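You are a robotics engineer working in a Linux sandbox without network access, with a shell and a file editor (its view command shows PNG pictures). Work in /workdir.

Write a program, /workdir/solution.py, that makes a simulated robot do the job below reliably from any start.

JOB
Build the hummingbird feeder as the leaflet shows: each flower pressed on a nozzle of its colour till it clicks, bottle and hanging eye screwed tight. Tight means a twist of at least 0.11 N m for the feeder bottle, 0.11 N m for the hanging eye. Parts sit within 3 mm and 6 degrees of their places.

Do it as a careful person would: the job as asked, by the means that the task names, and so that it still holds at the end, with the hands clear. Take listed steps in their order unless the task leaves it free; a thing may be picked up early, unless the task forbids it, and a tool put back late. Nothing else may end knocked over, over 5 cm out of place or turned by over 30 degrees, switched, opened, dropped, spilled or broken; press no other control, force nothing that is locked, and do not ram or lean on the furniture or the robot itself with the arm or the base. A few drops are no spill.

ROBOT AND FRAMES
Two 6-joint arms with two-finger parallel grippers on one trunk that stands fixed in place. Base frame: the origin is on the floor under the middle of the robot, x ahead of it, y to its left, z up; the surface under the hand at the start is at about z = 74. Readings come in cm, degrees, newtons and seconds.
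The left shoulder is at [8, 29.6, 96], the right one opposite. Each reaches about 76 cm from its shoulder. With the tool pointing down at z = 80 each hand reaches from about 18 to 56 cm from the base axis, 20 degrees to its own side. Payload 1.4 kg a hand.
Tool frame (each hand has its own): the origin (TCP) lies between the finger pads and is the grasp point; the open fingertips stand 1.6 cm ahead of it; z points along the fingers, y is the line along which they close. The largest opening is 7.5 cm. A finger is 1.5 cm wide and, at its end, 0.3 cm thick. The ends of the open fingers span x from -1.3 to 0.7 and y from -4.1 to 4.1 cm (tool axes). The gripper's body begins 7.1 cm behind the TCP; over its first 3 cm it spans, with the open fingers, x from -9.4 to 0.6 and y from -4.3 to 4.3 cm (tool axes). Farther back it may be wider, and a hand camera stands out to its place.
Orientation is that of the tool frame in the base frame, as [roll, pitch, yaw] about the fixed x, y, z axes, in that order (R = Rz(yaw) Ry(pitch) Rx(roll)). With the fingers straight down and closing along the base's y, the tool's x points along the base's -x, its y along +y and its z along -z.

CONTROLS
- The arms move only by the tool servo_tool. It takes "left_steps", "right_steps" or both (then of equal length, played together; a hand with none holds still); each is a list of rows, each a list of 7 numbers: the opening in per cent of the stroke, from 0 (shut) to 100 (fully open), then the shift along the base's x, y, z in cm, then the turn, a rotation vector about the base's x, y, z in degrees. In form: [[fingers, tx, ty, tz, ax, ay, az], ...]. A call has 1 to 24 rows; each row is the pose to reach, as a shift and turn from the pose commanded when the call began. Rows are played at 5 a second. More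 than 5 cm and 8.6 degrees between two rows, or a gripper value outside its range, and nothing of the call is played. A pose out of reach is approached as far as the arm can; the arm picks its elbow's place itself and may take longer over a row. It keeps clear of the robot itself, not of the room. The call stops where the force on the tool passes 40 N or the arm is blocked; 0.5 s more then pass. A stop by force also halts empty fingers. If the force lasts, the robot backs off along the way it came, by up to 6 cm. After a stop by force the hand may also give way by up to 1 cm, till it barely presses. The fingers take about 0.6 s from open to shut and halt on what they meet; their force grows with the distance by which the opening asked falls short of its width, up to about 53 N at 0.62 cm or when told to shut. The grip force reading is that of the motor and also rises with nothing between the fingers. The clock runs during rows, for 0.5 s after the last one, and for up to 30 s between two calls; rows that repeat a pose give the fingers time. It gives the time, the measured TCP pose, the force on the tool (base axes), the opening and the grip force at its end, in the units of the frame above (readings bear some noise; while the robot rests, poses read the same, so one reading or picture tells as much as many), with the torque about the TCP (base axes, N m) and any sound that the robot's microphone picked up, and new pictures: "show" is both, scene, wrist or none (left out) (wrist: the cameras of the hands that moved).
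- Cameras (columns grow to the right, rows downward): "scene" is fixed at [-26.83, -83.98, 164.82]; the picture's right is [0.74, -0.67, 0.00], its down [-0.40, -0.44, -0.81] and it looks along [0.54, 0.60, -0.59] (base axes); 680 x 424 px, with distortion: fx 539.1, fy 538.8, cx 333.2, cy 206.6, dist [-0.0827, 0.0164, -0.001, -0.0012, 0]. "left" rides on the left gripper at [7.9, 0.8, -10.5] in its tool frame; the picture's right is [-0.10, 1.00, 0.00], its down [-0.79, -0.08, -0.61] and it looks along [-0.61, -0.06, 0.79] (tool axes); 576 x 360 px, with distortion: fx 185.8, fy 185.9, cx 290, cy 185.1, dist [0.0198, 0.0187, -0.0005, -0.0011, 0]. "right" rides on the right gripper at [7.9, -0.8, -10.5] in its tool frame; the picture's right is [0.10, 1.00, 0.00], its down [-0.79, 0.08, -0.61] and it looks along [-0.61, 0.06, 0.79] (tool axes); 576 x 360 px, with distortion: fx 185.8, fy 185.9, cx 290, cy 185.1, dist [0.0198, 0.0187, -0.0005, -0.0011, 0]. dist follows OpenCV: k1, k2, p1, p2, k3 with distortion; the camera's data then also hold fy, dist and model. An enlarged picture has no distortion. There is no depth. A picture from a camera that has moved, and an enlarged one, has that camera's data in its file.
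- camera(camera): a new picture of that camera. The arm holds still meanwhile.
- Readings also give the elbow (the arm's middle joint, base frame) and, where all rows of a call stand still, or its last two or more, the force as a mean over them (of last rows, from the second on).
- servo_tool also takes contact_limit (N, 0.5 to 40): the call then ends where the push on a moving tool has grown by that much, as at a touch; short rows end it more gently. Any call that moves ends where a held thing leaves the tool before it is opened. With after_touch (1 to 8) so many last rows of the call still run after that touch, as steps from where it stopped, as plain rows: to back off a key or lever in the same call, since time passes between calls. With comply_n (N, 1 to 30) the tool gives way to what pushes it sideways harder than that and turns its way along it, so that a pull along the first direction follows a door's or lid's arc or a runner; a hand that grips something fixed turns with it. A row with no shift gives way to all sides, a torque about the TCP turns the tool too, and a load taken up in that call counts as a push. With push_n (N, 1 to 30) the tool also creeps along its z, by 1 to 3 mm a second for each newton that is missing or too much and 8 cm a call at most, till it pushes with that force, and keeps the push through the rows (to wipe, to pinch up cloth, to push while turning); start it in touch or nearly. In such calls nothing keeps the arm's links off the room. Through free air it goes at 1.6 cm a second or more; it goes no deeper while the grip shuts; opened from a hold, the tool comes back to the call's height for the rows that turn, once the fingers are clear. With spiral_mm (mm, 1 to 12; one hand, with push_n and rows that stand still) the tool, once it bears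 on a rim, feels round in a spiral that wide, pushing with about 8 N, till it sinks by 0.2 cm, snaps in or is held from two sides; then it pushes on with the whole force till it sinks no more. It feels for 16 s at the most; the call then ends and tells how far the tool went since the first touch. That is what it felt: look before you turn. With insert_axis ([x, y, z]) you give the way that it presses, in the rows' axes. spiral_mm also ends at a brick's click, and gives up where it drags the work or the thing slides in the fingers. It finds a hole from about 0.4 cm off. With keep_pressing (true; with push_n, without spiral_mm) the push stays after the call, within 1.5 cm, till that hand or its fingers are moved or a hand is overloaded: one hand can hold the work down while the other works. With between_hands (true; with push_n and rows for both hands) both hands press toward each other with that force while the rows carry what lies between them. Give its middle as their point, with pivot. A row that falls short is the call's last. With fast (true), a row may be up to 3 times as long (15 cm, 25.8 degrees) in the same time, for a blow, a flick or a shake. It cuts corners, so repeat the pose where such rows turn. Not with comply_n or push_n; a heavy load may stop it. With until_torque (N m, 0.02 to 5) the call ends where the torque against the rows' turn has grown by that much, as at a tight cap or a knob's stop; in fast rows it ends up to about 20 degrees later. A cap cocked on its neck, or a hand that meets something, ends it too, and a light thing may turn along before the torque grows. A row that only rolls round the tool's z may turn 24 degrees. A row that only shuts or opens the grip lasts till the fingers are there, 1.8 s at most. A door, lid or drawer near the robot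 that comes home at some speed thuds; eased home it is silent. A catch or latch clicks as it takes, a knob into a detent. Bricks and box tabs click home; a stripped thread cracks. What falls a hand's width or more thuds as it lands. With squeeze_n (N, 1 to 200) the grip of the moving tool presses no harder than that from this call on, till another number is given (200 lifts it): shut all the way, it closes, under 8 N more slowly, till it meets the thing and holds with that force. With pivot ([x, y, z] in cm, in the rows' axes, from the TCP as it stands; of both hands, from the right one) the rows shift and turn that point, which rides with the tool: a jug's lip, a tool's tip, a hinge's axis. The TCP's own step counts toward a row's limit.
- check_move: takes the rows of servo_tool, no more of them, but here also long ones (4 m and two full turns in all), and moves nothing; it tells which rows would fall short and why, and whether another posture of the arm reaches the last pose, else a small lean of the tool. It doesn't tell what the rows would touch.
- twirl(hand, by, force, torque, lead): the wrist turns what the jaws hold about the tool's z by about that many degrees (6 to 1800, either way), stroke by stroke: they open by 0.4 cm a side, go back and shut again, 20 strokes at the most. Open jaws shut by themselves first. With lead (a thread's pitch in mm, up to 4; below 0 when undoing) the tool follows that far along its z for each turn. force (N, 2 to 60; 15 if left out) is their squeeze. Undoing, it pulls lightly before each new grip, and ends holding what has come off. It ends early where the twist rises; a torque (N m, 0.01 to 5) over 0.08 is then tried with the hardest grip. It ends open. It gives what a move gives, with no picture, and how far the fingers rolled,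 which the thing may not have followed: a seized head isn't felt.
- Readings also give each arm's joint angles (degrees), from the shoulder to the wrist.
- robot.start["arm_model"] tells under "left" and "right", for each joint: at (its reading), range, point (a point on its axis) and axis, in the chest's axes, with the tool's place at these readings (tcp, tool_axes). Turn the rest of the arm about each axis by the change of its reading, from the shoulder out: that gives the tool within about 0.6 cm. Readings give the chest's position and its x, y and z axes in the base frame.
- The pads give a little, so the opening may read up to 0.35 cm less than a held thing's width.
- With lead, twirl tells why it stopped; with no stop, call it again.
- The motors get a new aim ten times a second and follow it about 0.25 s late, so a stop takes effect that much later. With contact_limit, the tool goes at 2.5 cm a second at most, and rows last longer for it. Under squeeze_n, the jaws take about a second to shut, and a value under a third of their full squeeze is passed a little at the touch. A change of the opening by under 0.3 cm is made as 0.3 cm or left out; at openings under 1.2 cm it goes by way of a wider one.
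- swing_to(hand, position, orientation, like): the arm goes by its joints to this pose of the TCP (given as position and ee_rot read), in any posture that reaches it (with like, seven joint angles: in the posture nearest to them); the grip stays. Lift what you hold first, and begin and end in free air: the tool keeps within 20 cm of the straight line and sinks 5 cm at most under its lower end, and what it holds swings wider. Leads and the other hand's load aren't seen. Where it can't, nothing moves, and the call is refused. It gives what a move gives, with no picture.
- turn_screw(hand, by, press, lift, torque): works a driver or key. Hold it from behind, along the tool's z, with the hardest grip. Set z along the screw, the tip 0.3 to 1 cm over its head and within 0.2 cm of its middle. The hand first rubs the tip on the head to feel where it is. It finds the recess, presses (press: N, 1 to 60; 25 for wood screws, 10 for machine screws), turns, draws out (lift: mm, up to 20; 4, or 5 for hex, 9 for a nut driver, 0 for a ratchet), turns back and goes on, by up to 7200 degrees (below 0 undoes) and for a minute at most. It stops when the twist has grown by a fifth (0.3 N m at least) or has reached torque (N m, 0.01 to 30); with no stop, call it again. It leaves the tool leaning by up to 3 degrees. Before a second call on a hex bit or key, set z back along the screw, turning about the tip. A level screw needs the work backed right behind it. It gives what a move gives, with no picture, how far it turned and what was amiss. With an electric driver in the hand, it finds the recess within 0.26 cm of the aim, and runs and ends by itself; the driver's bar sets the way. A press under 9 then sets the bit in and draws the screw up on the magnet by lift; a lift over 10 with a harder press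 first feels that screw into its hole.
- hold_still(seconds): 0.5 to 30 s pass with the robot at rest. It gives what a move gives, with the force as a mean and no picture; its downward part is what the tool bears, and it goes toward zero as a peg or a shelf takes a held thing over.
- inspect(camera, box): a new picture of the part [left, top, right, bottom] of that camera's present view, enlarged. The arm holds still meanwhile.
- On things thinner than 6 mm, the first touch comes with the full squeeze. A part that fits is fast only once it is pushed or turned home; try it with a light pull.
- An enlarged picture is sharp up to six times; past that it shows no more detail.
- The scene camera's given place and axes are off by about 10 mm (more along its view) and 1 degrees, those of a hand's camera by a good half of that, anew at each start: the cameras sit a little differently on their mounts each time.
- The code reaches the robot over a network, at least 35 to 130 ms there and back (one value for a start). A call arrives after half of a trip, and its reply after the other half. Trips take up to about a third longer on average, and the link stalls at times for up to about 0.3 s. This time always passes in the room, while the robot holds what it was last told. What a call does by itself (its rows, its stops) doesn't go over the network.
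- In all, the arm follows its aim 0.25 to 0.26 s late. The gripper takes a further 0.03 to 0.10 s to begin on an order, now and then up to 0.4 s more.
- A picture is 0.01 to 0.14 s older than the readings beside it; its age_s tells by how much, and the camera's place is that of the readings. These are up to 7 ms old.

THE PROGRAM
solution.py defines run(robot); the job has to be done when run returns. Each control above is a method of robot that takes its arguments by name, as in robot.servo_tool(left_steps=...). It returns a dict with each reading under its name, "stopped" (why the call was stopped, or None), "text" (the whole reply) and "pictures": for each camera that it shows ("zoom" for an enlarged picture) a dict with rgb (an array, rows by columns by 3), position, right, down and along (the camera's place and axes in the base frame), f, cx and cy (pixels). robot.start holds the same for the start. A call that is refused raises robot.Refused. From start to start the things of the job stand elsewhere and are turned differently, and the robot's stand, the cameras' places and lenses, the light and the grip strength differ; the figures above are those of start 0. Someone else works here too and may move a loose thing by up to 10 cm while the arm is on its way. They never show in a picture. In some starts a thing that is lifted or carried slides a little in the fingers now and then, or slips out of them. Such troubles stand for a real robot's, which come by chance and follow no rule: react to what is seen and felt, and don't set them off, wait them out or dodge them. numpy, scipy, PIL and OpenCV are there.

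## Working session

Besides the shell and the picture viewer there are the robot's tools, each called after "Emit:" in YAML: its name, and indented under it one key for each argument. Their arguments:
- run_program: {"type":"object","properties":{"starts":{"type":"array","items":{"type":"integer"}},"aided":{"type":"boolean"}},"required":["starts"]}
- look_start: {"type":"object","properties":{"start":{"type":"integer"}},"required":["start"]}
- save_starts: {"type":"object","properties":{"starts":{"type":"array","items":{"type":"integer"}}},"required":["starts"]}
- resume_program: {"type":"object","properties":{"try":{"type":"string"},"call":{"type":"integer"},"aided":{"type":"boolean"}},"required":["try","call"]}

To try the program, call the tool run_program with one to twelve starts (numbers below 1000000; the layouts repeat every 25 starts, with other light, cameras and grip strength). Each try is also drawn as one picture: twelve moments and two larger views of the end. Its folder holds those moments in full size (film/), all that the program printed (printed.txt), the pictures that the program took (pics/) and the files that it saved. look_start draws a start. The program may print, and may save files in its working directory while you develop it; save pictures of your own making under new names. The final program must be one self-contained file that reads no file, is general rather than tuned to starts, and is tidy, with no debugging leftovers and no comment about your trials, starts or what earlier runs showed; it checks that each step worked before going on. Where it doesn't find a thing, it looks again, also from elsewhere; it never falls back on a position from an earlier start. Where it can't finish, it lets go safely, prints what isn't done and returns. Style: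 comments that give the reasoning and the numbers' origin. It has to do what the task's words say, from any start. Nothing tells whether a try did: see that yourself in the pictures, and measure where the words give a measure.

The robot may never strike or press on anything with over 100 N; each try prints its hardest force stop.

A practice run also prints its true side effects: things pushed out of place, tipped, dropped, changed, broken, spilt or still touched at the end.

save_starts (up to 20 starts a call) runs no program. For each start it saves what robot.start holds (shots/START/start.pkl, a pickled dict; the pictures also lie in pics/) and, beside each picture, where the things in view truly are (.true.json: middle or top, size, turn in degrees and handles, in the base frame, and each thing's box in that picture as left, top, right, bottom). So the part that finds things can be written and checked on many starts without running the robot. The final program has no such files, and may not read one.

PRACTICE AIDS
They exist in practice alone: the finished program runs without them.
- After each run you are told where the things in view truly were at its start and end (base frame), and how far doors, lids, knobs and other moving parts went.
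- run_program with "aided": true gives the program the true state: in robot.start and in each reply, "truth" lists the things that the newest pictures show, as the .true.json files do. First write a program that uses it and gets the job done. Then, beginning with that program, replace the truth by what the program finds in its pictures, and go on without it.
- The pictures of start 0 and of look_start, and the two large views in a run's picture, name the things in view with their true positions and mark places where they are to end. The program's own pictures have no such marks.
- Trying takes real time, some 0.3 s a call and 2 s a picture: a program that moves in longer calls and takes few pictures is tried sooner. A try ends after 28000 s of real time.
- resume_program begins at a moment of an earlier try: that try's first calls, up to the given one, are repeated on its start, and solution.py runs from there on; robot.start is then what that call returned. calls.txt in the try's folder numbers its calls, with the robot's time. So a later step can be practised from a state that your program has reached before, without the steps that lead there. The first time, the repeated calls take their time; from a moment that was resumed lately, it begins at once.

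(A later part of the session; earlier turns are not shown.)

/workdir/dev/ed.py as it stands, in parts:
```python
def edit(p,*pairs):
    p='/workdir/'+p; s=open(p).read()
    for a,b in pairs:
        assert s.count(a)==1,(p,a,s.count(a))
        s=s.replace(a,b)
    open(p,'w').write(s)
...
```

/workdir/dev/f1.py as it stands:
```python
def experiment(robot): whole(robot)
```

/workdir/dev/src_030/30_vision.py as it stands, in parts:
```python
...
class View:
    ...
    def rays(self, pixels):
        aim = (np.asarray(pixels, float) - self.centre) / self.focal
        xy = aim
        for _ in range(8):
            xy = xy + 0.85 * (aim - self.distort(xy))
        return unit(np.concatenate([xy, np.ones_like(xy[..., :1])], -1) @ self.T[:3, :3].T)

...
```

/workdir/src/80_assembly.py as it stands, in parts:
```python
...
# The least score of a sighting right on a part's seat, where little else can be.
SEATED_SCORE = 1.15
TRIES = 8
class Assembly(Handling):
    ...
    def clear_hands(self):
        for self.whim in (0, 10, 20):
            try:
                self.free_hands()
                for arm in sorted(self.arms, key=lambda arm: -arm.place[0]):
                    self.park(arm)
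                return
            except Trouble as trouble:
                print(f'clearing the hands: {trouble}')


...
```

```bash
cd /workdir; sed -n 298,315p src/80_assembly.py; cat dev/ed.py; cat dev/sm; cat dev/lg; cat dev/ov; cat dev/al
```

```text
        """Put the held thing on the table, as upright as the grip allows, or else tilted as it is."""
        thing, T = arm.held, arm.held.pose()
        as_it_is = pose((TABLE_Z + T[2, 3] - apply(T, thing.part.skin)[:, 2].min()) * UP, rz(-heading(T[:3, 2])) @ T[:3, :3])
        for rest in steady_rests(thing.part) + [as_it_is]:
            goal = self.berths(thing, rest)
            if self.choose_seat(arm, thing, thing.local(), arm.gap, goal):
                return self.set_down(arm, goal, rest)
        raise Trouble(f'no place is found for the {thing.name}')

    def look_on_seat(self, camera, thing, goal):
        """A part that has left the hand may have dropped over its post or stem."""
        T = goal.pose(goal.seats[0])
        view = self.picture(camera, apply(T, thing.part.skin))
        score, U, _ = sighting(view, thing.part, pose(T[2, 3] * UP), apply(T, thing.about), self.bodies(camera))
        if score > SEATED_SCORE and length(np.subtract(*view.pixels([U[:3, 3], T[:3, 3]]))) < view.scale(T[:3, 3]):
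            turn = rz(heading((inverse(goal.host.pose()) @ U)[:3, 0]))
            thing.put(goal.host, pose(goal.seats[0][:3, 3], turn), [.06, .06, .4, 1, 1, 10])

def edit(p,*pairs):
    p='/workdir/'+p; s=open(p).read()
    for a,b in pairs:
        assert s.count(a)==1,(p,a,s.count(a))
        s=s.replace(a,b)
    open(p,'w').write(s)
def between(p,a,b,new):
    p='/workdir/'+p; s=open(p).read(); assert s.count(a)==1,(p,a,s.count(a)); i=s.index(a); j=s.index(b,i+1) if b else len(s)
    open(p,'w').write(s[:i]+new+s[j:])
#!/bin/bash
# sm RUN [from-pattern]: the steps without fits and moves
cut -c1-${3:-190} /workdir/runs/$1*/log.txt | grep -v "^      fit\|^   \[[0-9]*\] [lr] n\|^   route\|^DONE" | sed -n "/${2:-STEP}/,\$p"
#!/bin/bash
# lg RUN [grep -v pattern]
cut -c1-${3:-200} /workdir/runs/$1*/log.txt | grep -v "${2:-^$}"
#!/usr/bin/env python3
# ov RUN cols width call numbers or ranges...
import sys,glob,cv2,os
sys.path.insert(0,'/workdir/dev')
from mont import mont
run=sorted(glob.glob(f'/workdir/runs/{sys.argv[1]}*'))[-1];cols,w=int(sys.argv[2]),int(sys.argv[3]);ims=[]
fs=sorted(glob.glob(run+'/ov/*.jpg'))
for a in sys.argv[4:]:
    lo,hi=map(int,(a+'-'+a).split('-')[:2])
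    for f in fs:
        if lo<=int(os.path.basename(f)[:4])<=hi:
            im=cv2.imread(f);ims.append(cv2.resize(im,(w,int(w*.625)),interpolation=cv2.INTER_AREA))
print(len(ims),[os.path.basename(f)[:4] for f in fs][-60:] if not ims else '');mont(ims,cols,'/workdir/pics/a.png')
#!/usr/bin/env python3
# al RUN...: alignment errors and in-hand slides by part
import sys,glob,re,numpy as np
np.set_printoptions(precision=2,suppress=True,linewidth=200)
R={};C={}
for r in sys.argv[1:]:
  for f in sorted(glob.glob(f'/workdir/runs/{r}*/log.txt')):
    step=''
    for l in open(f):
        if l.startswith('STEP'): step=re.sub(r'( \d)? call.*','',l[5:].strip())
        m=re.search(r'align.*off\[(.*?)\] err\[(.*?)\]',l)
        if m: R.setdefault(step,[]).append(np.r_[np.array(m[1].split(),float),np.array(m[2].split(),float)])
        m=re.search(r'carry.*slid\[(.*?)\]',l)
        if m: C.setdefault(step,[]).append(np.array(m[1].split(),float))
for k,v in R.items():
    v=np.array(v); t=np.hypot(*(v[:,:2]-v[:,3:5]).T); print(k,len(v),'err mean',v[:,3:].mean(0),'sd',v[:,3:].std(0),'true off',np.sort(t)[-4:],'slid',np.median(C[k],0)[:3])
```

```bash
cd /workdir; cat > /tmp/e.py <<'E'
import sys; sys.path.insert(0,'/workdir/dev')
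from ed import *
edit('src/30_vision.py',("aim = (np.asarray(pixels, float) - self.centre) / self.focal\n","aim = np.clip((np.asarray(pixels, float) - self.centre) / self.focal, -3, 3)\n"))
edit('src/80_assembly.py',("SEATED_SCORE = 1.15","SEATED_SCORE = 1.25"),
("""        for self.whim in (0, 10, 20):
            try:
""","""        for tries in range(3):
            self.whim = 10.0 * tries
            try:
"""))
E
python3 /tmp/e.py; dev/mk f1.py; echo ok
```

```text
ok
```

Emit:
run_program:
  starts: [100,102,104,105,107,110]
  aided: true

```text
start 100: the program ran to its end; ended at 413 s after 288 calls; force stops 0; side effects: none; picture: runs/034_start100/film.png
truly, at the start (base frame, cm): feeder basin middle [38.7, 4.9, 76.7], turned 156.0 degrees; feeder cover middle [63.3, 15.6, 74.9], turned -13.0 degrees; rain hood middle [45.3, -20.0, 75.7], turned -130.0 degrees; ant cup middle [36.1, -39.9, 75.0], turned -93.0 degrees; yellow feeder flower middle [45.0, 56.8, 75.0], turned -57.0 degrees; white feeder flower middle [45.2, 45.6, 75.0], turned -168.0 degrees; yellow feeder flower middle [38.6, 47.5, 75.0], turned 39.0 degrees; white feeder flower middle [44.3, 38.8, 75.0], turned -29.0 degrees; yellow feeder flower middle [58.6, 44.0, 75.0], turned 159.0 degrees; white feeder flower middle [76.9, 33.6, 75.0], turned -88.0 degrees; feeder bottle middle [64.3, -22.4, 76.8], turned 136.0 degrees; hanging eye middle [59.1, -10.8, 74.9], turned -77.0 degrees; table football ball middle [64.2, -39.2, 76.3], turned 98.0 degrees; small wooden dish middle [64.6, -39.5, 75.4], turned -71.0 degrees
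truly, at the end (base frame, cm): feeder basin middle [31.0, -7.6, 76.7], turned 110.0 degrees; feeder cover middle [31.0, -7.5, 77.5], turned -104.0 degrees; rain hood middle [45.3, -20.0, 75.7], turned -130.0 degrees; ant cup middle [36.1, -39.9, 75.0], turned -93.0 degrees; yellow feeder flower middle [35.7, -6.1, 78.0], turned -140.0 degrees; white feeder flower middle [34.5, -10.9, 78.0], turned 100.0 degrees; yellow feeder flower middle [27.4, -4.1, 78.0], turned -56.0 degrees; white feeder flower middle [32.1, -2.8, 78.0], turned 0.0 degrees; yellow feeder flower middle [29.8, -12.3, 78.0], turned 82.0 degrees; white feeder flower middle [76.9, 33.6, 75.0], turned -88.0 degrees; feeder bottle middle [64.3, -22.4, 76.8], turned 136.0 degrees; hanging eye middle [59.1, -10.8, 74.9], turned -77.0 degrees; corner post middle [40.3, -84.4, 80.3], turned 0.0 degrees; table football ball middle [64.2, -39.2, 76.3], turned 98.0 degrees; small wooden dish middle [64.6, -39.5, 75.4], turned -71.0 degrees; corner post middle [45.5, -84.4, 80.3], turned -90.0 degrees
t job.attempt(*steps[0]): break
           ~~~~~~~~~~~^^^^^^^^^^^
  File "solution.py", line 2059, in attempt
    step(*arguments)
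    ~~~~^^^^^^^^^^^^
  File "solution.py", line 1896, in fit_flower
    self.see_feeder(self.mount(flower, goal, self.press_on, 0.03))
                    ~~~~~~~~~~^^^^^^^^^^^^^^^^^^^^^^^^^^^^^^^^^^^
  File "solution.py", line 1826, in mount
    arm = self.take(thing, goal)
  File "solution.py", line 1604, in take
    self.fetch(thing)
    ~~~~~~~~~~^^^^^^^
  File "solution.py", line 2239, in g
    r=f(s,*a,**k)
  File "solution.py", line 1679, in fetch
    self.drag(thing)
    ~~~~~~~~~^^^^^^^
  File "solution.py", line 1685, in drag
    top = apply(T, GRIPS[part][:2][-lying][0] * UP)
                                   ^^^^^^
TypeError: The numpy boolean negative, the `-` operator, is not supported, use the `~` operator or the logical_not function instead.

start 102: the program ran to its end; ended at 224 s after 143 calls; force stops 0; side effects: none; picture: runs/034_start102/film.png
truly, at the start (base frame, cm): feeder basin middle [43.0, -6.8, 76.7], turned 4.0 degrees; feeder cover middle [41.7, 10.9, 74.9], turned 177.0 degrees; rain hood middle [74.2, -31.1, 75.7], turned 179.0 degrees; ant cup middle [38.2, -21.2, 75.0], turned -99.0 degrees; yellow feeder flower middle [50.8, 22.6, 75.0], turned 18.0 degrees; white feeder flower middle [68.2, 5.8, 75.0], turned -26.0 degrees; yellow feeder flower middle [54.4, 28.5, 75.0], turned -79.0 degrees; white feeder flower middle [73.0, 27.0, 75.0], turned 163.0 degrees; yellow feeder flower middle [75.5, 4.5, 75.0], turned -94.0 degrees; white feeder flower middle [42.0, 30.0, 75.0], turned -72.0 degrees; feeder bottle middle [55.7, -24.4, 76.8], turned -29.0 degrees; hanging eye middle [58.9, -5.2, 74.9], turned 68.0 degrees; table football ball middle [55.7, -38.2, 76.3], turned 45.0 degrees; small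 wooden dish middle [55.7, -38.7, 75.4], turned -124.0 degrees
truly, at the end (base frame, cm): feeder basin middle [31.7, -8.2, 76.7], turned 19.0 degrees; feeder cover middle [31.7, -8.2, 77.5], turned 158.0 degrees; rain hood middle [74.2, -31.1, 75.7], turned 179.0 degrees; ant cup middle [38.2, -21.2, 75.0], turned -99.0 degrees; yellow feeder flower middle [27.1, -6.3, 78.0], turned -14.0 degrees; white feeder flower middle [68.2, 5.8, 75.0], turned -26.0 degrees; yellow feeder flower middle [35.5, -5.1, 78.0], turned -109.0 degrees; white feeder flower middle [73.0, 27.0, 75.0], turned 163.0 degrees; yellow feeder flower middle [75.5, 4.5, 75.0], turned -94.0 degrees; white feeder flower middle [42.0, 30.0, 75.0], turned -72.0 degrees; feeder bottle middle [55.7, -24.4, 76.8], turned -29.0 degrees; hanging eye middle [58.9, -5.2, 74.9], turned 68.0 degrees; table football ball middle [55.7, -38.2, 76.3], turned 45.0 degrees; small wooden dish middle [55.7, -38.7, 75.4], turned -124.0 degrees
t job.attempt(*steps[0]): break
           ~~~~~~~~~~~^^^^^^^^^^^
  File "solution.py", line 2059, in attempt
    step(*arguments)
    ~~~~^^^^^^^^^^^^
  File "solution.py", line 1896, in fit_flower
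    self.see_feeder(self.mount(flower, goal, self.press_on, 0.03))
                    ~~~~~~~~~~^^^^^^^^^^^^^^^^^^^^^^^^^^^^^^^^^^^
  File "solution.py", line 1826, in mount
    arm = self.take(thing, goal)
  File "solution.py", line 1604, in take
    self.fetch(thing)
    ~~~~~~~~~~^^^^^^^
  File "solution.py", line 2239, in g
    r=f(s,*a,**k)
  File "solution.py", line 1679, in fetch
    self.drag(thing)
    ~~~~~~~~~^^^^^^^
  File "solution.py", line 1685, in drag
    top = apply(T, GRIPS[part][:2][-lying][0] * UP)
                                   ^^^^^^
TypeError: The numpy boolean negative, the `-` operator, is not supported, use the `~` operator or the logical_not function instead.

start 104: the program ran to its end; ended at 1061 s after 736 calls; force stops 0; side effects: feeder eye is still touched; picture: runs/034_start104/film.png
truly, at the start (base frame, cm): feeder basin middle [51.1, -4.9, 76.7], turned -92.0 degrees; feeder cover middle [45.2, 17.6, 74.9], turned -79.0 degrees; rain hood middle [53.6, -23.8, 75.7], turned 177.0 degrees; ant cup middle [30.3, -45.2, 75.0], turned 130.0 degrees; yellow feeder flower middle [38.7, 4.5, 75.0], turned 105.0 degrees; white feeder flower middle [54.0, 43.7, 75.0], turned -56.0 degrees; yellow feeder flower middle [68.9, 37.1, 75.0], turned 170.0 degrees; white feeder flower middle [63.4, 7.8, 75.0], turned -9.0 degrees; yellow feeder flower middle [56.6, 26.1, 75.0], turned -1.0 degrees; white feeder flower middle [62.2, 13.0, 75.0], turned 3.0 degrees; feeder bottle middle [30.0, -3.2, 76.8], turned -94.0 degrees; hanging eye middle [44.1, -45.9, 74.9], turned 167.0 degrees
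truly, at the end (base frame, cm): feeder basin middle [26.0, -10.3, 76.7], turned -132.0 degrees; feeder cover middle [26.1, -10.3, 77.5], turned 83.0 degrees; rain hood middle [26.0, -10.2, 90.5], turned -133.0 degrees; ant cup middle [26.0, -10.2, 93.2], turned -79.0 degrees; yellow feeder flower middle [30.0, -13.3, 78.0], turned -69.0 degrees; white feeder flower middle [22.2, -7.3, 78.0], turned 68.0 degrees; yellow feeder flower middle [26.7, -5.4, 78.0], turned -83.0 degrees; white feeder flower middle [30.6, -8.4, 78.0], turned 139.0 degrees; yellow feeder flower middle [21.5, -12.2, 78.0], turned 155.0 degrees; white feeder flower middle [25.4, -15.1, 78.0], turned -103.0 degrees; feeder bottle middle [26.0, -10.3, 86.7], turned 137.0 degrees; hanging eye middle [27.1, -9.8, 99.7], turned 130.0 degrees
END left: ['hanging eye'] calls 736 clock 1060.5
stat {'route': [61.0, 6.0], 'servo_tool': [445.0, 1672.0], 'inspect': [183.0, 140.0], 'fit': [1174.0, 69.0], 'camera': [108.0, 83.0]} real 2015

start 105: the program ran to its end; ended at 1108 s after 688 calls; force stops 0; side effects: none; picture: runs/034_start105/film.png
truly, at the start (base frame, cm): feeder basin middle [61.2, -4.2, 76.7], turned 86.0 degrees; feeder cover middle [53.9, 34.1, 74.9], turned 80.0 degrees; rain hood middle [59.6, -23.8, 75.7], turned -88.0 degrees; ant cup middle [30.5, -40.2, 75.0], turned -118.0 degrees; yellow feeder flower middle [35.4, 11.4, 75.0], turned -21.0 degrees; white feeder flower middle [29.3, 40.2, 75.0], turned -134.0 degrees; yellow feeder flower middle [37.5, 34.5, 75.0], turned 133.0 degrees; white feeder flower middle [49.5, 52.0, 75.0], turned -120.0 degrees; yellow feeder flower middle [48.8, 21.1, 75.0], turned -90.0 degrees; white feeder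 flower middle [64.2, 17.9, 75.0], turned -41.0 degrees; feeder bottle middle [43.0, 7.3, 76.8], turned 145.0 degrees; hanging eye middle [45.3, -11.4, 74.9], turned 129.0 degrees
truly, at the end (base frame, cm): feeder basin middle [30.2, -9.5, 76.7], turned 72.0 degrees; feeder cover middle [30.2, -9.6, 77.5], turned -95.0 degrees; rain hood middle [30.1, -9.5, 90.5], turned -6.0 degrees; ant cup middle [30.1, -9.5, 93.2], turned 111.0 degrees; yellow feeder flower middle [29.7, -14.5, 78.0], turned -117.0 degrees; white feeder flower middle [30.7, -4.7, 78.0], turned 55.0 degrees; yellow feeder flower middle [34.6, -7.6, 78.0], turned -15.0 degrees; white feeder flower middle [34.2, -12.4, 78.0], turned 149.0 degrees; yellow feeder flower middle [26.2, -6.8, 78.0], turned -80.0 degrees; white feeder flower middle [25.7, -11.6, 78.0], turned -158.0 degrees; feeder bottle middle [30.2, -9.5, 86.7], turned -107.0 degrees; hanging eye middle [30.2, -9.5, 96.2], turned -69.0 degrees; corner post middle [40.3, -84.4, 80.3], turned 0.0 degrees; corner post middle [45.5, -84.4, 80.3], turned -90.0 degrees
END left: [] calls 688 clock 1107.9
stat {'route': [65.0, 6.0], 'servo_tool': [452.0, 2059.0], 'inspect': [146.0, 126.0], 'fit': [1617.0, 88.0], 'camera': [90.0, 68.0]} real 2382

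start 107: the program ran to its end; ended at 248 s after 163 calls; force stops 0; side effects: none; picture: runs/034_start107/film.png
truly, at the start (base frame, cm): feeder basin middle [46.3, -11.7, 76.7], turned 175.0 degrees; feeder cover middle [39.0, 10.6, 74.9], turned -145.0 degrees; rain hood middle [68.1, -31.3, 75.7], turned 6.0 degrees; ant cup middle [52.1, -49.5, 75.0], turned 6.0 degrees; yellow feeder flower middle [58.2, 17.6, 75.0], turned 16.0 degrees; white feeder flower middle [53.0, 4.3, 75.0], turned -59.0 degrees; yellow feeder flower middle [66.0, -3.7, 75.0], turned 115.0 degrees; white feeder flower middle [50.4, 25.5, 75.0], turned 174.0 degrees; yellow feeder flower middle [71.7, 1.5, 75.0], turned 171.0 degrees; white feeder flower middle [49.1, 33.1, 75.0], turned -163.0 degrees; feeder bottle middle [45.6, -37.8, 76.8], turned -160.0 degrees; hanging eye middle [65.6, -20.0, 74.9], turned -110.0 degrees; folded yellow t-shirt middle [47.5, 77.5, 77.1], turned -89.0 degrees
truly, at the end (base frame, cm): feeder basin middle [29.9, -9.3, 76.7], turned -110.0 degrees; feeder cover middle [29.9, -9.2, 77.5], turned -175.0 degrees; rain hood middle [68.1, -31.3, 75.7], turned 6.0 degrees; ant cup middle [52.1, -49.5, 75.0], turned 6.0 degrees; yellow feeder flower middle [31.9, -4.7, 78.0], turned 51.0 degrees; white feeder flower middle [53.0, 4.3, 75.0], turned -59.0 degrees; yellow feeder flower middle [32.7, -13.2, 78.0], turned 125.0 degrees; white feeder flower middle [50.4, 25.5, 75.0], turned 174.0 degrees; yellow feeder flower middle [71.7, 1.5, 75.0], turned 171.0 degrees; white feeder flower middle [49.1, 33.1, 75.0], turned -163.0 degrees; feeder bottle middle [45.6, -37.8, 76.8], turned -160.0 degrees; hanging eye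 middle [65.6, -20.0, 74.9], turned -110.0 degrees
t job.attempt(*steps[0]): break
           ~~~~~~~~~~~^^^^^^^^^^^
  File "solution.py", line 2059, in attempt
    step(*arguments)
    ~~~~^^^^^^^^^^^^
  File "solution.py", line 1896, in fit_flower
    self.see_feeder(self.mount(flower, goal, self.press_on, 0.03))
                    ~~~~~~~~~~^^^^^^^^^^^^^^^^^^^^^^^^^^^^^^^^^^^
  File "solution.py", line 1826, in mount
    arm = self.take(thing, goal)
  File "solution.py", line 1604, in take
    self.fetch(thing)
    ~~~~~~~~~~^^^^^^^
  File "solution.py", line 2239, in g
    r=f(s,*a,**k)
  File "solution.py", line 1679, in fetch
    self.drag(thing)
    ~~~~~~~~~^^^^^^^
  File "solution.py", line 1685, in drag
    top = apply(T, GRIPS[part][:2][-lying][0] * UP)
                                   ^^^^^^
TypeError: The numpy boolean negative, the `-` operator, is not supported, use the `~` operator or the logical_not function instead.

start 110: the program ran to its end; ended at 1516 s after 1081 calls; force stops 0; side effects: feeder eye is still touched; picture: runs/034_start110/film.png
truly, at the start (base frame, cm): feeder basin middle [34.2, 1.1, 76.7], turned -49.0 degrees; feeder cover middle [63.6, 5.3, 74.9], turned 80.0 degrees; rain hood middle [63.2, -15.2, 75.7], turned -91.0 degrees; ant cup middle [42.8, -22.2, 75.0], turned -12.0 degrees; yellow feeder flower middle [58.8, 18.0, 75.0], turned -136.0 degrees; white feeder flower middle [32.9, 17.4, 75.0], turned -37.0 degrees; yellow feeder flower middle [56.0, 31.7, 75.0], turned 20.0 degrees; white feeder flower middle [28.5, 37.0, 75.0], turned 98.0 degrees; yellow feeder flower middle [50.8, 41.0, 75.0], turned -179.0 degrees; white feeder flower middle [67.6, 35.3, 75.0], turned 25.0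 degrees; feeder bottle middle [38.5, -34.3, 76.8], turned 39.0 degrees; hanging eye middle [51.7, -10.0, 74.9], turned -126.0 degrees; table football ball middle [63.6, -29.8, 76.3], turned 59.0 degrees; small wooden dish middle [63.8, -30.2, 75.4], turned -109.0 degrees
truly, at the end (base frame, cm): feeder basin middle [19.7, -2.9, 76.7], turned -113.0 degrees; feeder cover middle [19.7, -2.9, 77.5], turned -3.0 degrees; rain hood middle [19.6, -3.0, 90.6], turned -78.0 degrees; ant cup middle [19.7, -3.0, 93.3], turned 72.0 degrees; yellow feeder flower middle [17.5, 1.4, 78.1], turned 50.0 degrees; white feeder flower middle [14.8, -2.7, 78.1], turned -115.0 degrees; yellow feeder flower middle [17.0, -7.0, 78.1], turned -74.0 degrees; white feeder flower middle [22.3, 1.2, 78.1], turned -63.0 degrees; yellow feeder flower middle [24.6, -3.2, 78.1], turned 137.0 degrees; white feeder flower middle [21.9, -7.3, 78.1], turned -65.0 degrees; feeder bottle middle [19.7, -2.9, 86.8], turned -3.0 degrees; hanging eye middle [19.7, -3.0, 97.0], turned -95.0 degrees
END left: ['hanging eye'] calls 1081 clock 1514.2
stat {'route': [77.0, 7.0], 'servo_tool': [575.0, 2521.0], 'inspect': [318.0, 305.0], 'fit': [2454.0, 110.0], 'camera': [188.0, 178.0]} real 3190
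```

```bash
cd /workdir; dev/sm 034_start104 "STEP bottle" 200
```

```text
STEP bottle call 380 clock 564.8
  [380] pick right bottle slant-10 tilt10 at[ 40 -34  84]
  [390] close_on right bottle slant-10 tilt10 at[ 40 -34  84] gap 5.46
  [393] carry right  q[44 33 77 79 -2  3] tilt10 slid[ 0.01  0.02  0.16 -0.55  0.21 -0.1 ]
  [400] align right    off[ 0.06 -0.04  0.55] err[-0.04  0.05 -0.13] tilt0
  [406] touch_on right    True off[ 0.16  0.37 -0.07] F[2.0, 2.1, 3.2] err[ 0.15  0.65 -0.05] tilt1
  [413] height_of right bottle 0.89 err[ 0.01  0.09 -0.11] tilt0
  [413] regrip right bottle
  [418] close_on right bottle slant-0 tilt1 at[30 -7 89] gap 5.47
  [427] stroke right bottle basin  push10 [0.05, 0.09, 0.04, 0.07, 0.04, 0.05] z89.08 217/0
  [427] regrip right bottle
  [433] close_on right bottle slant0 tilt0 at[30 -7 89] gap 5.42
  [441] stroke right bottle basin  push10 [0.05, 0.07, 0.1, 0.07, 0.07] z88.82 427/0
  [441] regrip right bottle
  [447] close_on right bottle slant0 tilt0 at[30 -7 89] gap 5.47
  [455] stroke right bottle basin  push10 [0.08, 0.1, 0.07, 0.01, 0.05] z88.66 637/0
  [455] regrip right bottle
  [461] close_on right bottle slant0 tilt0 at[30 -7 89] gap 5.51
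  [470] stroke right bottle basin  push10 [0.07, 0.06, 0.05, 0.06, 0.09, 0.09] z88.52 854/0
  [470] regrip right bottle
  [477] close_on right bottle slant0 tilt0 at[30 -7 89] gap 5.51
  [486] stroke right bottle basin  push18 [0.07, 0.26, 0.09, 0.26, 0.24, 0.24] z88.32 1078/0
  [486] tighten right bottle basin twist 0.170
  [492] height_of right bottle -0.16 err[ 0.    0.01 -0.16] tilt0
STEP hood call 492 clock 762.4
  [492] pick right hood slant10 tilt10 at[ 52 -24  78]
  [503] close_on right hood slant10 tilt10 at[ 52 -24  78] gap 2.65
  [506] carry right  q[44 16 80 75 -1  5] tilt10 slid[-0.11  0.    0.08 -0.09 -0.05  0.01]
  [513] align right    off[-0.04  0.    6.75] err[-0.07 -0.15 -0.1 ] tilt1
  [517] slip_on right    True off[-0.1   0.    0.08] F[2.9, 2.1, 7.3] 
  [524] height_of right hood 0.05 err[-0.05 -0.14  0.  ] tilt0
STEP ant cup call 524 clock 806.7
  [524] pick right ant cup slant0 tilt0 at[ 30 -45  76]
  [532] close_on right ant cup slant0 tilt0 at[ 30 -45  76] gap 4.47
  [536] carry right  q[52 17 83 80 -3 77] tilt1 slid[ 0.03 -0.01  0.08 -0.06 -1.38  0.  ]
  [543] align right    off[-0.02 -0.01  3.63] err[-0.03 -0.12 -0.02] tilt1
  [546] slip_on right    True off[-0.03 -0.03  0.09] F[1.9, 3.9, 7.3] 
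  [553] height_of right ant cup 0.04 err[-0.06 -0.11 -0.01] tilt0
STEP hanging eye call 553 clock 847.6
  [553] pick right hanging eye slant69 tilt38 at[ 43 -47  76]
  [563] close_on right hanging eye slant69 tilt38 at[ 43 -47  76] gap 2.52
  [567] carry right  q[ 47 -24 135  14  -8  -3] tilt54 slid[  0.05  -0.05   0.21   1.4  -14.95   2.17]
  [582] align right    off[0.04 0.06 0.62] err[ 0.46  0.1  -0.21] tilt11
  [587] touch_on right    False off[0.26 0.04 0.79] F[0.4, 1.1, -2.7] err[ 0.48  0.17 -0.25] tilt11
  [597] align right    off[0.08 0.04 0.7 ] err[ 0.53  0.17 -0.24] tilt12
  [602] touch_on right    False off[0.03 0.16 1.  ] F[0.6, -0.2, -2.4] err[ 0.55  0.17 -0.33] tilt11
  [611] align right    off[0.1  0.06 0.66] err[ 0.15  0.01 -0.05] tilt2
  [616] touch_on right    False off[-0.22 -0.22 -0.13] F[-0.2, 1.1, -5.3] err[-0.22 -0.41 -0.03] tilt0
  [634] align right    off[ 0.    0.09 -0.11] err[ 0.11 -0.17 -0.01] tilt1
  [638] touch_on right    False off[-0.23  0.   -0.18] F[-0.2, 0.4, -4.8] err[-0.12 -0.26 -0.08] tilt1
  [672] align right    off[-0.09  0.15  0.77] err[-0.02 -0.14 -0.13] tilt1
  [676] touch_on right    False off[-0.42 -0.04  0.96] F[-0.2, -0.7, -3.1] err[-0.86 -0.74 -0.24] tilt1
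  [692] align right    off[-0.11 -0.11  0.76] err[-0.01 -0.06 -0.14] tilt0
  [697] touch_on right    False off[-0.38  0.22  1.42] F[0.5, -1.5, -1.9] err[-0.83 -0.58 -0.19] tilt2
  [707] align right    off[ 0.03 -0.07  0.57] err[ 0.03 -0.13 -0.13] tilt0
  [712] touch_on right    False off[-0.06 -0.02  1.55] F[0.8, 1.2, -1.5] err[-1.03 -0.76 -0.15] tilt1
hanging eye: the hanging eye does not find its hole
  [713] recover 
  [717] put_away right
hanging eye: no place is found for the hanging eye
  [717] recover 
  [719] put_away right
hanging eye: no place is found for the hanging eye
  [719] recover 
  [721] put_away right
hanging eye: no place is found for the hanging eye
  [721] recover 
  [723] put_away right
hanging eye: no place is found for the hanging eye
  [723] recover 
  [725] put_away right
hanging eye: no place is found for the hanging eye
  [725] recover 
  [727] put_away right
hanging eye: no place is found for the hanging eye
  [727] recover 
  [729] put_away right
hanging eye: no place is found for the hanging eye
  [731] put_away right
clearing the hands: no place is found for the hanging eye
  [733] put_away right
clearing the hands: no place is found for the hanging eye
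  [735] put_away right
clearing the hands: no place is found for the hanging eye
END left: ['hanging eye'] calls 736 clock 1060.5
stat {'route': [61.0, 6.0], 'servo_tool': [445.0, 1672.0], 'inspect': [183.0, 140.0], 'fit': [1174.0, 69.0], 'camera': [108.0, 83.0]} real 2015
```

```bash
cd /workdir; dev/sm 034_start110 "STEP bottle" 170 | head -150
```

```text
STEP bottle call 299 clock 470.3
  [299] fetch bottle
  [299] pick right bottle slant60 tilt30 at[ 38 -34  77]
  [308] close_on right bottle slant60 tilt30 at[ 38 -34  77] gap 5.51
  [312] carry right  q[ -7   7 154 -39   0  -1] tilt59 slid[ 0.03  0.    0.06 -0.02 -0.24  0.03]
  [320] set_down right   
  [320] pick right bottle slant-10 tilt10 at[ 42 -34  84]
  [328] close_on right bottle slant-10 tilt10 at[ 42 -34  84] gap 5.51
  [331] carry right  q[42 34 78 79  0  2] tilt11 slid[-0.07 -0.01  0.01  0.46  0.09  0.09]
  [339] align right    off[0.03 0.04 0.65] err[-0.06  0.15 -0.33] tilt0
  [344] touch_on right    True off[ 0.27  0.25 -0.2 ] F[-0.5, -0.3, 2.1] err[ 0.26  0.3  -0.18] tilt1
  [351] height_of right bottle 0.85 err[ 0.04  0.12 -0.15] tilt0
  [351] regrip right bottle
  [356] close_on right bottle slant-0 tilt1 at[30 -8 89] gap 5.45
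  [365] stroke right bottle basin  push10 [0.03, 0.08, 0.08, 0.09, 0.05, 0.07] z89.23 217/0
  [365] regrip right bottle
  [371] close_on right bottle slant0 tilt0 at[31 -8 89] gap 5.45
  [380] stroke right bottle basin  push10 [0.12, 0.09, 0.05, 0.09, 0.08, 0.02] z88.83 441/0
  [380] regrip right bottle
  [387] close_on right bottle slant0 tilt0 at[31 -8 89] gap 5.48
  [395] stroke right bottle basin  push10 [0.08, 0.07, 0.04, 0.05, 0.1] z88.64 651/0
  [395] regrip right bottle
  [401] close_on right bottle slant0 tilt0 at[30 -9 89] gap 5.51
  [410] stroke right bottle basin  push10 [0.07, 0.07, 0.04, 0.08, 0.08, 0.1] z88.47 868/0
  [410] regrip right bottle
  [417] close_on right bottle slant0 tilt0 at[30 -9 89] gap 5.51
  [426] stroke right bottle basin  push18 [0.13, 0.22, 0.26, 0.2, 0.25, 0.23] z88.40 1092/0
  [426] regrip right bottle
  [432] close_on right bottle slant-0 tilt0 at[30 -9 89] gap 5.51
  [441] stroke right bottle basin  push22 [0.35, 0.35, 0.12, 0.27, 0.34, 0.29] z88.47 1316/0
  [441] tighten right bottle basin twist 0.235
  [447] height_of right bottle 0.00 err[0.03 0.01 0.  ] tilt0
STEP hood call 447 clock 746.7
  [447] pick right hood slant30 tilt30 at[ 62 -15  78]
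  [457] close_on right hood slant30 tilt30 at[ 62 -15  78] gap 2.71
  [460] carry right  q[ 41  -7 107  50  -1  -2] tilt30 slid[-0.21 -0.01  0.27  0.22 -0.26 -0.13]
  [468] align right    off[0.03 0.03 6.95] err[ 0.01 -0.07 -0.2 ] tilt0
  [470] slip_on right    True off[-0.06  0.12 -0.08] F[1.2, 0.1, 5.3] 
  [477] height_of right hood -0.18 err[ 0.05  0.04 -0.23] tilt0
STEP ant cup call 477 clock 791.3
  [477] pick right ant cup slant0 tilt0 at[ 42 -22  76]
  [484] close_on right ant cup slant0 tilt0 at[ 42 -22  76] gap 4.39
  [487] carry right  q[48 16 85 79 -2 61] tilt1 slid[-0.06 -0.01  0.01 -0.25 -1.26 -0.  ]
  [494] align right    off[-0.04  0.    3.47] err[-0.06 -0.11 -0.18] tilt2
  [496] slip_on right    True off[-0.14 -0.06  0.01] F[-2.0, -2.8, 2.1] 
  [503] height_of right ant cup 0.01 err[-0.09 -0.12 -0.04] tilt0
STEP hanging eye call 503 clock 825.3
  [503] pick left hanging eye slant-58 tilt48 at[ 51 -10  76]
  [513] close_on left hanging eye slant-58 tilt48 at[ 51 -10  76] gap 2.31
  [517] carry left  q[-36  47  64  80 -57  75] tilt57 slid[ 0.01 -0.01  0.32 -0.38 -0.2  -0.68]
  [526] align left    off[-0.04 -0.04  0.55] err[-0.11 -0.18 -0.25] tilt1
  [530] touch_on left    False off[0.05 0.17 0.7 ] F[-0.3, -0.6, -1.2] err[ 0.11  0.35 -0.2 ] tilt0
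  [541] align left    off[ 0.08 -0.01  0.71] err[-0.06 -0.22 -0.19] tilt1
  [545] touch_on left    False off[-0.1  -0.02  0.82] F[-0.4, 1.4, -1.4] err[-0.21  0.19 -0.18] tilt0
  [553] align left    off[ 0.17 -0.03  0.6 ] err[-0.13 -0.14 -0.2 ] tilt0
  [557] touch_on left    False off[ 0.09 -0.04  0.72] F[-0.5, 2.2, -2.5] err[ 0.16  0.23 -0.18] tilt1
  [565] align left    off[0.01 0.11 0.74] err[-0.12 -0.21 -0.16] tilt0
  [570] touch_on left    True off[-0.06  0.11 -0.22] F[-2.0, 0.8, 1.1] err[ 0.59  1.27 -0.22] tilt1
   [572] servo_tool None {'heard': 'thud, thud'}
hanging eye: the hanging eye is not on the feeder
  [581] recover 
  [587] pick left hanging eye slant-58 tilt48 at[ 27 -32  76]
  [599] close_on left hanging eye slant-58 tilt46 at[ 27 -32  76] gap 2.24
  [603] carry left  q[-78  38  79  69  57 -82] tilt58 slid[-0.11 -0.01  0.35 -9.29 -0.17  5.22]
  [610] align left    off[0.02 0.07 0.66] err[-0.01 -0.11 -0.24] tilt0
  [614] touch_on left    False off[-0.32 -0.11  0.02] F[-0.1, -0.7, -2.8] err[-0.83 -0.1  -0.18] tilt1
  [622] align left    off[0.05 0.08 0.53] err[-0.03 -0.12 -0.27] tilt0
  [626] touch_on left    False off[-0.39 -0.03  0.68] F[0.1, -1.0, -2.5] err[-1.01  0.06 -0.22] tilt1
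  [634] align left    off[0.21 0.02 0.73] err[ 0.01 -0.09 -0.27] tilt0
  [638] touch_on left    False off[-0.   -0.    0.31] F[-0.2, -1.4, -2.1] err[-0.63  0.08 -0.19] tilt1
  [646] align left    off[0.11 0.18 0.64] err[-0.02 -0.14 -0.26] tilt0
  [650] touch_on left    False off[-0.18  0.14  0.46] F[0.9, -0.8, -2.2] err[-0.55  0.12 -0.24] tilt1
  [658] align left    off[-0.12  0.16  0.6 ] err[ 0.01 -0.06 -0.2 ] tilt0
  [663] touch_on left    True off[-0.28 -0.04 -0.25] F[0.2, 0.3, 0.6] err[-1.28 -0.27 -0.25] tilt1
   [665] servo_tool None {'heard': 'thud'}
hanging eye: the hanging eye is not on the feeder
  [674] recover 
  [681] fetch hanging eye
  [681] pick left hanging eye slant136 tilt30 at[60  5 76]
  [683] fetch hanging eye
  [683] pick left hanging eye slant144 tilt38 at[60  5 76]
  [691] close_on left hanging eye slant144 tilt38 at[60  5 76] gap 2.31
  [694] carry left  q[ -4  30 117  28 -38 -82] tilt39 slid[-0.12  0.01  0.18  0.79  0.25  0.57]
  [702] set_down left   
  [702] pick right hanging eye slant-57 tilt48 at[40 19 76]
  [714] close_on right hanging eye slant-57 tilt48 at[40 19 76] gap 2.24
  [718] carry right  q[ 80  24 103  77 -55  61] tilt57 slid[-0.08  0.02  0.37  1.63 -0.52 -0.22]
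  [730] align right    off[ 0.04 -0.05  0.75] err[-0.04 -0.14 -0.25] tilt1
  [734] touch_on right    False off[-0.33 -0.14  0.57] F[0.4, -1.0, -1.7] err[-1.05  0.18 -0.23] tilt2
  [742] align right    off[-0.01 -0.01  0.55] err[ 0.01 -0.21 -0.25] tilt0
  [746] touch_on right    False off[-0.05  0.18  1.12] F[0.6, 0.1, -1.9] err[-0.26  0.09 -0.18] tilt1
  [754] align right    off[ 0.18 -0.03  0.57] err[-0.08 -0.16 -0.23] tilt0
  [758] touch_on right    False off[-0.11 -0.02  0.72] F[-0.8, 0.1, -2.5] err[-0.51  0.08 -0.28] tilt1
  [766] align right    off[0.01 0.11 0.7 ] err[ 0.04 -0.09 -0.21] tilt0
  [770] touch_on right    False off[-0.24 -0.01  0.61] F[-0.6, 0.2, -2.2] err[-0.87  0.22 -0.19] tilt2
  [778] align right    off[-0.15  0.06  0.65] err[-0.1  -0.08 -0.25] tilt1
  [782] touch_on right    False off[-0.43 -0.13  0.67] F[0.3, -1.6, -2.9] err[-1.11  0.45 -0.14] tilt2
  [791] align right    off[-0.06 -0.06  0.68] err[-0.09 -0.17 -0.22] tilt1
  [795] touch_on right    False off[-0.22 -0.2   1.06] F[0.1, -1.4, -2.2] err[-0.32  0.07 -0.24] tilt0
  [804] align right    off[ 0.09 -0.09  0.76] err[-0.08 -0.19 -0.24] tilt1
  [808] touch_on right    False off[-0.23 -0.35  0.72] F[-0.3, 0.9, -1.9] err[-0.72  0.27 -0.18] tilt2
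hanging eye: the hanging eye does not find its hole
  [809] recover 
  [813] put_away right
  [815] carry right  q[ -2  24 143 -34  -1  -2] tilt48 slid[-0.02 -0.    0.42  0.52 -0.3   0.15]
  [823] set_down right   
  [824] pick right hanging eye slant-58 tilt48 at[ 45 -32  76]
  [831] close_on right hanging eye slant-58 tilt48 at[ 45 -32  76] gap 2.31
  [835] carry right  q[ 25  16 115  65  56 -73] tilt57 slid[-0.07  0.01 -0.01  0.69  0.18  0.01]
  [844] align right    off[0.06 0.01 0.49] err[-0.1  -0.01 -0.41] tilt0
  [848] touch_on right    False off[-0.2   0.01  0.85] F[1.8, -1.1, -2.7] err[-0.15 -0.01 -0.45] tilt0
  [856] align right    off[-0.04 -0.02  0.6 ] err[-0.12 -0.06 -0.5 ] tilt1
  [860] touch_on right    False off[-0.17  0.    0.78] F[-0.2, -1.2, -2.0] err[-0.56 -0.41 -0.42] tilt0
  [868] align right    off[ 0.19 -0.02  0.6 ] err[ 0.   -0.08 -0.4 ] tilt1
  [872] touch_on right    False off[0.15 0.06 0.94] F[0.8, -1.0, -1.0] err[-0.04 -0.89 -0.46] tilt1
  [880] align right    off[0.04 0.15 0.55] err[-0.17 -0.07 -0.45] tilt0
  [884] touch_on right    False off[0.09 0.28 0.94] F[-1.0, -0.4, -2.2] err[ 0.01  0.13 -0.46] tilt1
  [892] align right    off[-0.09  0.14  0.63] err[-0.08 -0.12 -0.47] tilt1
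  [896] touch_on right    False off[-0.23  0.16  1.04] F[0.0, -0.4, -2.1] err[-0.12 -0.1  -0.46] tilt1
  [904] align right    off[-0.1  -0.17  0.66] err[-0.07 -0.13 -0.44] tilt1
  [908] touch_on right    False off[-0.15 -0.03  0.97] F[0.3, 0.5, -2.3] err[-0.12 -0.08 -0.43] tilt1
  [916] align right    off[ 0.07 -0.14  0.67] err[-0.03 -0.07 -0.43] tilt0
  [920] touch_on right    False off[-0.04 -0.1   0.79] F[0.7, -0.8, -1.6] err[-0.21 -0.06 -0.51] tilt1
hanging eye: the hanging eye does not find its hole
  [921] recover 
  [925] put_away right
  [927] carry right  q[-28  19 152 -36  -1  -2] tilt46 slid[-0.16  0.    0.11 -0.08 -0.83 -0.33]
  [935] set_down right   
  [936] pick right hanging eye slant-59 tilt48 at[ 37 -46  76]
  [943] close_on right hanging eye slant-59 tilt48 at[ 37 -46  76] gap 2.28
  [947] carry right  q[ 90  16 114  69 -56  66] tilt56 slid[-0.17  0.   -0.09  5.96  2.55 -4.27]
  [955] align right    off[0.01 0.06 0.72] err[-0.16 -0.13 -0.18] tilt1
  [959] touch_on right    False off[-0.05  0.04  1.  ] F[0.0, -0.5, -1.9] err[-0.46  0.24 -0.2 ] tilt2
  [967] align right    off[ 0.03 -0.01  0.61] err[-0.1  -0.17 -0.19] tilt1
  [971] touch_on right    False off[-0.18 -0.24  0.49] F[1.0, -0.4, -3.0] err[-0.95 -0.   -0.11] tilt2
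  [979] align right    off[0.16 0.09 0.61] err[-0.14 -0.1  -0.19] tilt1
  [983] touch_on right    False off[0.01 0.13 1.06] F[0.9, -0.6, -2.2] err[ 0.11 -0.06 -0.25] tilt1
  [992] align right    off[0.08 0.19 0.66] err[-0.14 -0.08 -0.24] tilt1
  [996] touch_on right    False off[-0.15  0.19  0.65] F[0.5, 0.4, -2.6] err[-0.77  0.11 -0.15] tilt1
  [1005] align right    off[-0.14  0.08  0.69] err[-0.06 -0.17 -0.21] tilt1
  [1009] touch_on right    False off[-0.41  0.11  0.77] F[0.7, 0.0, -2.2] err[-1.06  0.26 -0.13] tilt2
   [1014] servo_tool None {'right hand out of reach, approached as far as the arm can': "row 4 (row 4: the arm would meet the robot's body; short by 0.5 cm and 0.0 degree
   [1015] servo_tool None {'right hand out of reach, approached as far as the arm can': "row 6 (row 6: the arm would meet the robot's body; short by 0.3 cm and 0.0 degree
   [1021] servo_tool None {'right hand out of reach, approached as far as the arm can': "row 6 (row 6: the arm would meet the robot's body; short by 0.3 cm and 0.0 degree
   [1022] servo_tool None {'right hand out of reach, approached as far as the arm can': "row 5 (row 5: the arm would meet the robot's body; short by 0.4 cm and 0.0 degree
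   [1028] servo_tool None {'right hand out of reach, approached as far as the arm can': "row 6 (row 6: the arm would meet the robot's body; short by 0.3 cm and 0.0 degree
   [1029] servo_tool None {'right hand out of reach, approached as far as the arm can': "row 4 (row 4: the arm would meet the robot's body; short by 0.4 cm and 0.0 degree
   [1035] servo_tool None {'right hand out of reach, approached as far as the arm can': "row 6 (row 6: the arm would meet the robot's body; short by 0.3 cm and 0.0 degree
   [1036] servo_tool None {'right hand out of reach, approached as far as the arm can': "row 4 (row 4: the arm would meet the robot's body; short by 0.4 cm and 0.0 degree
   [1037] servo_tool None {'right hand out of reach, approached as far as the arm can': "row 5 (row 5: the arm would meet the robot's body; short by 0.3 cm and 0.0 degree
```

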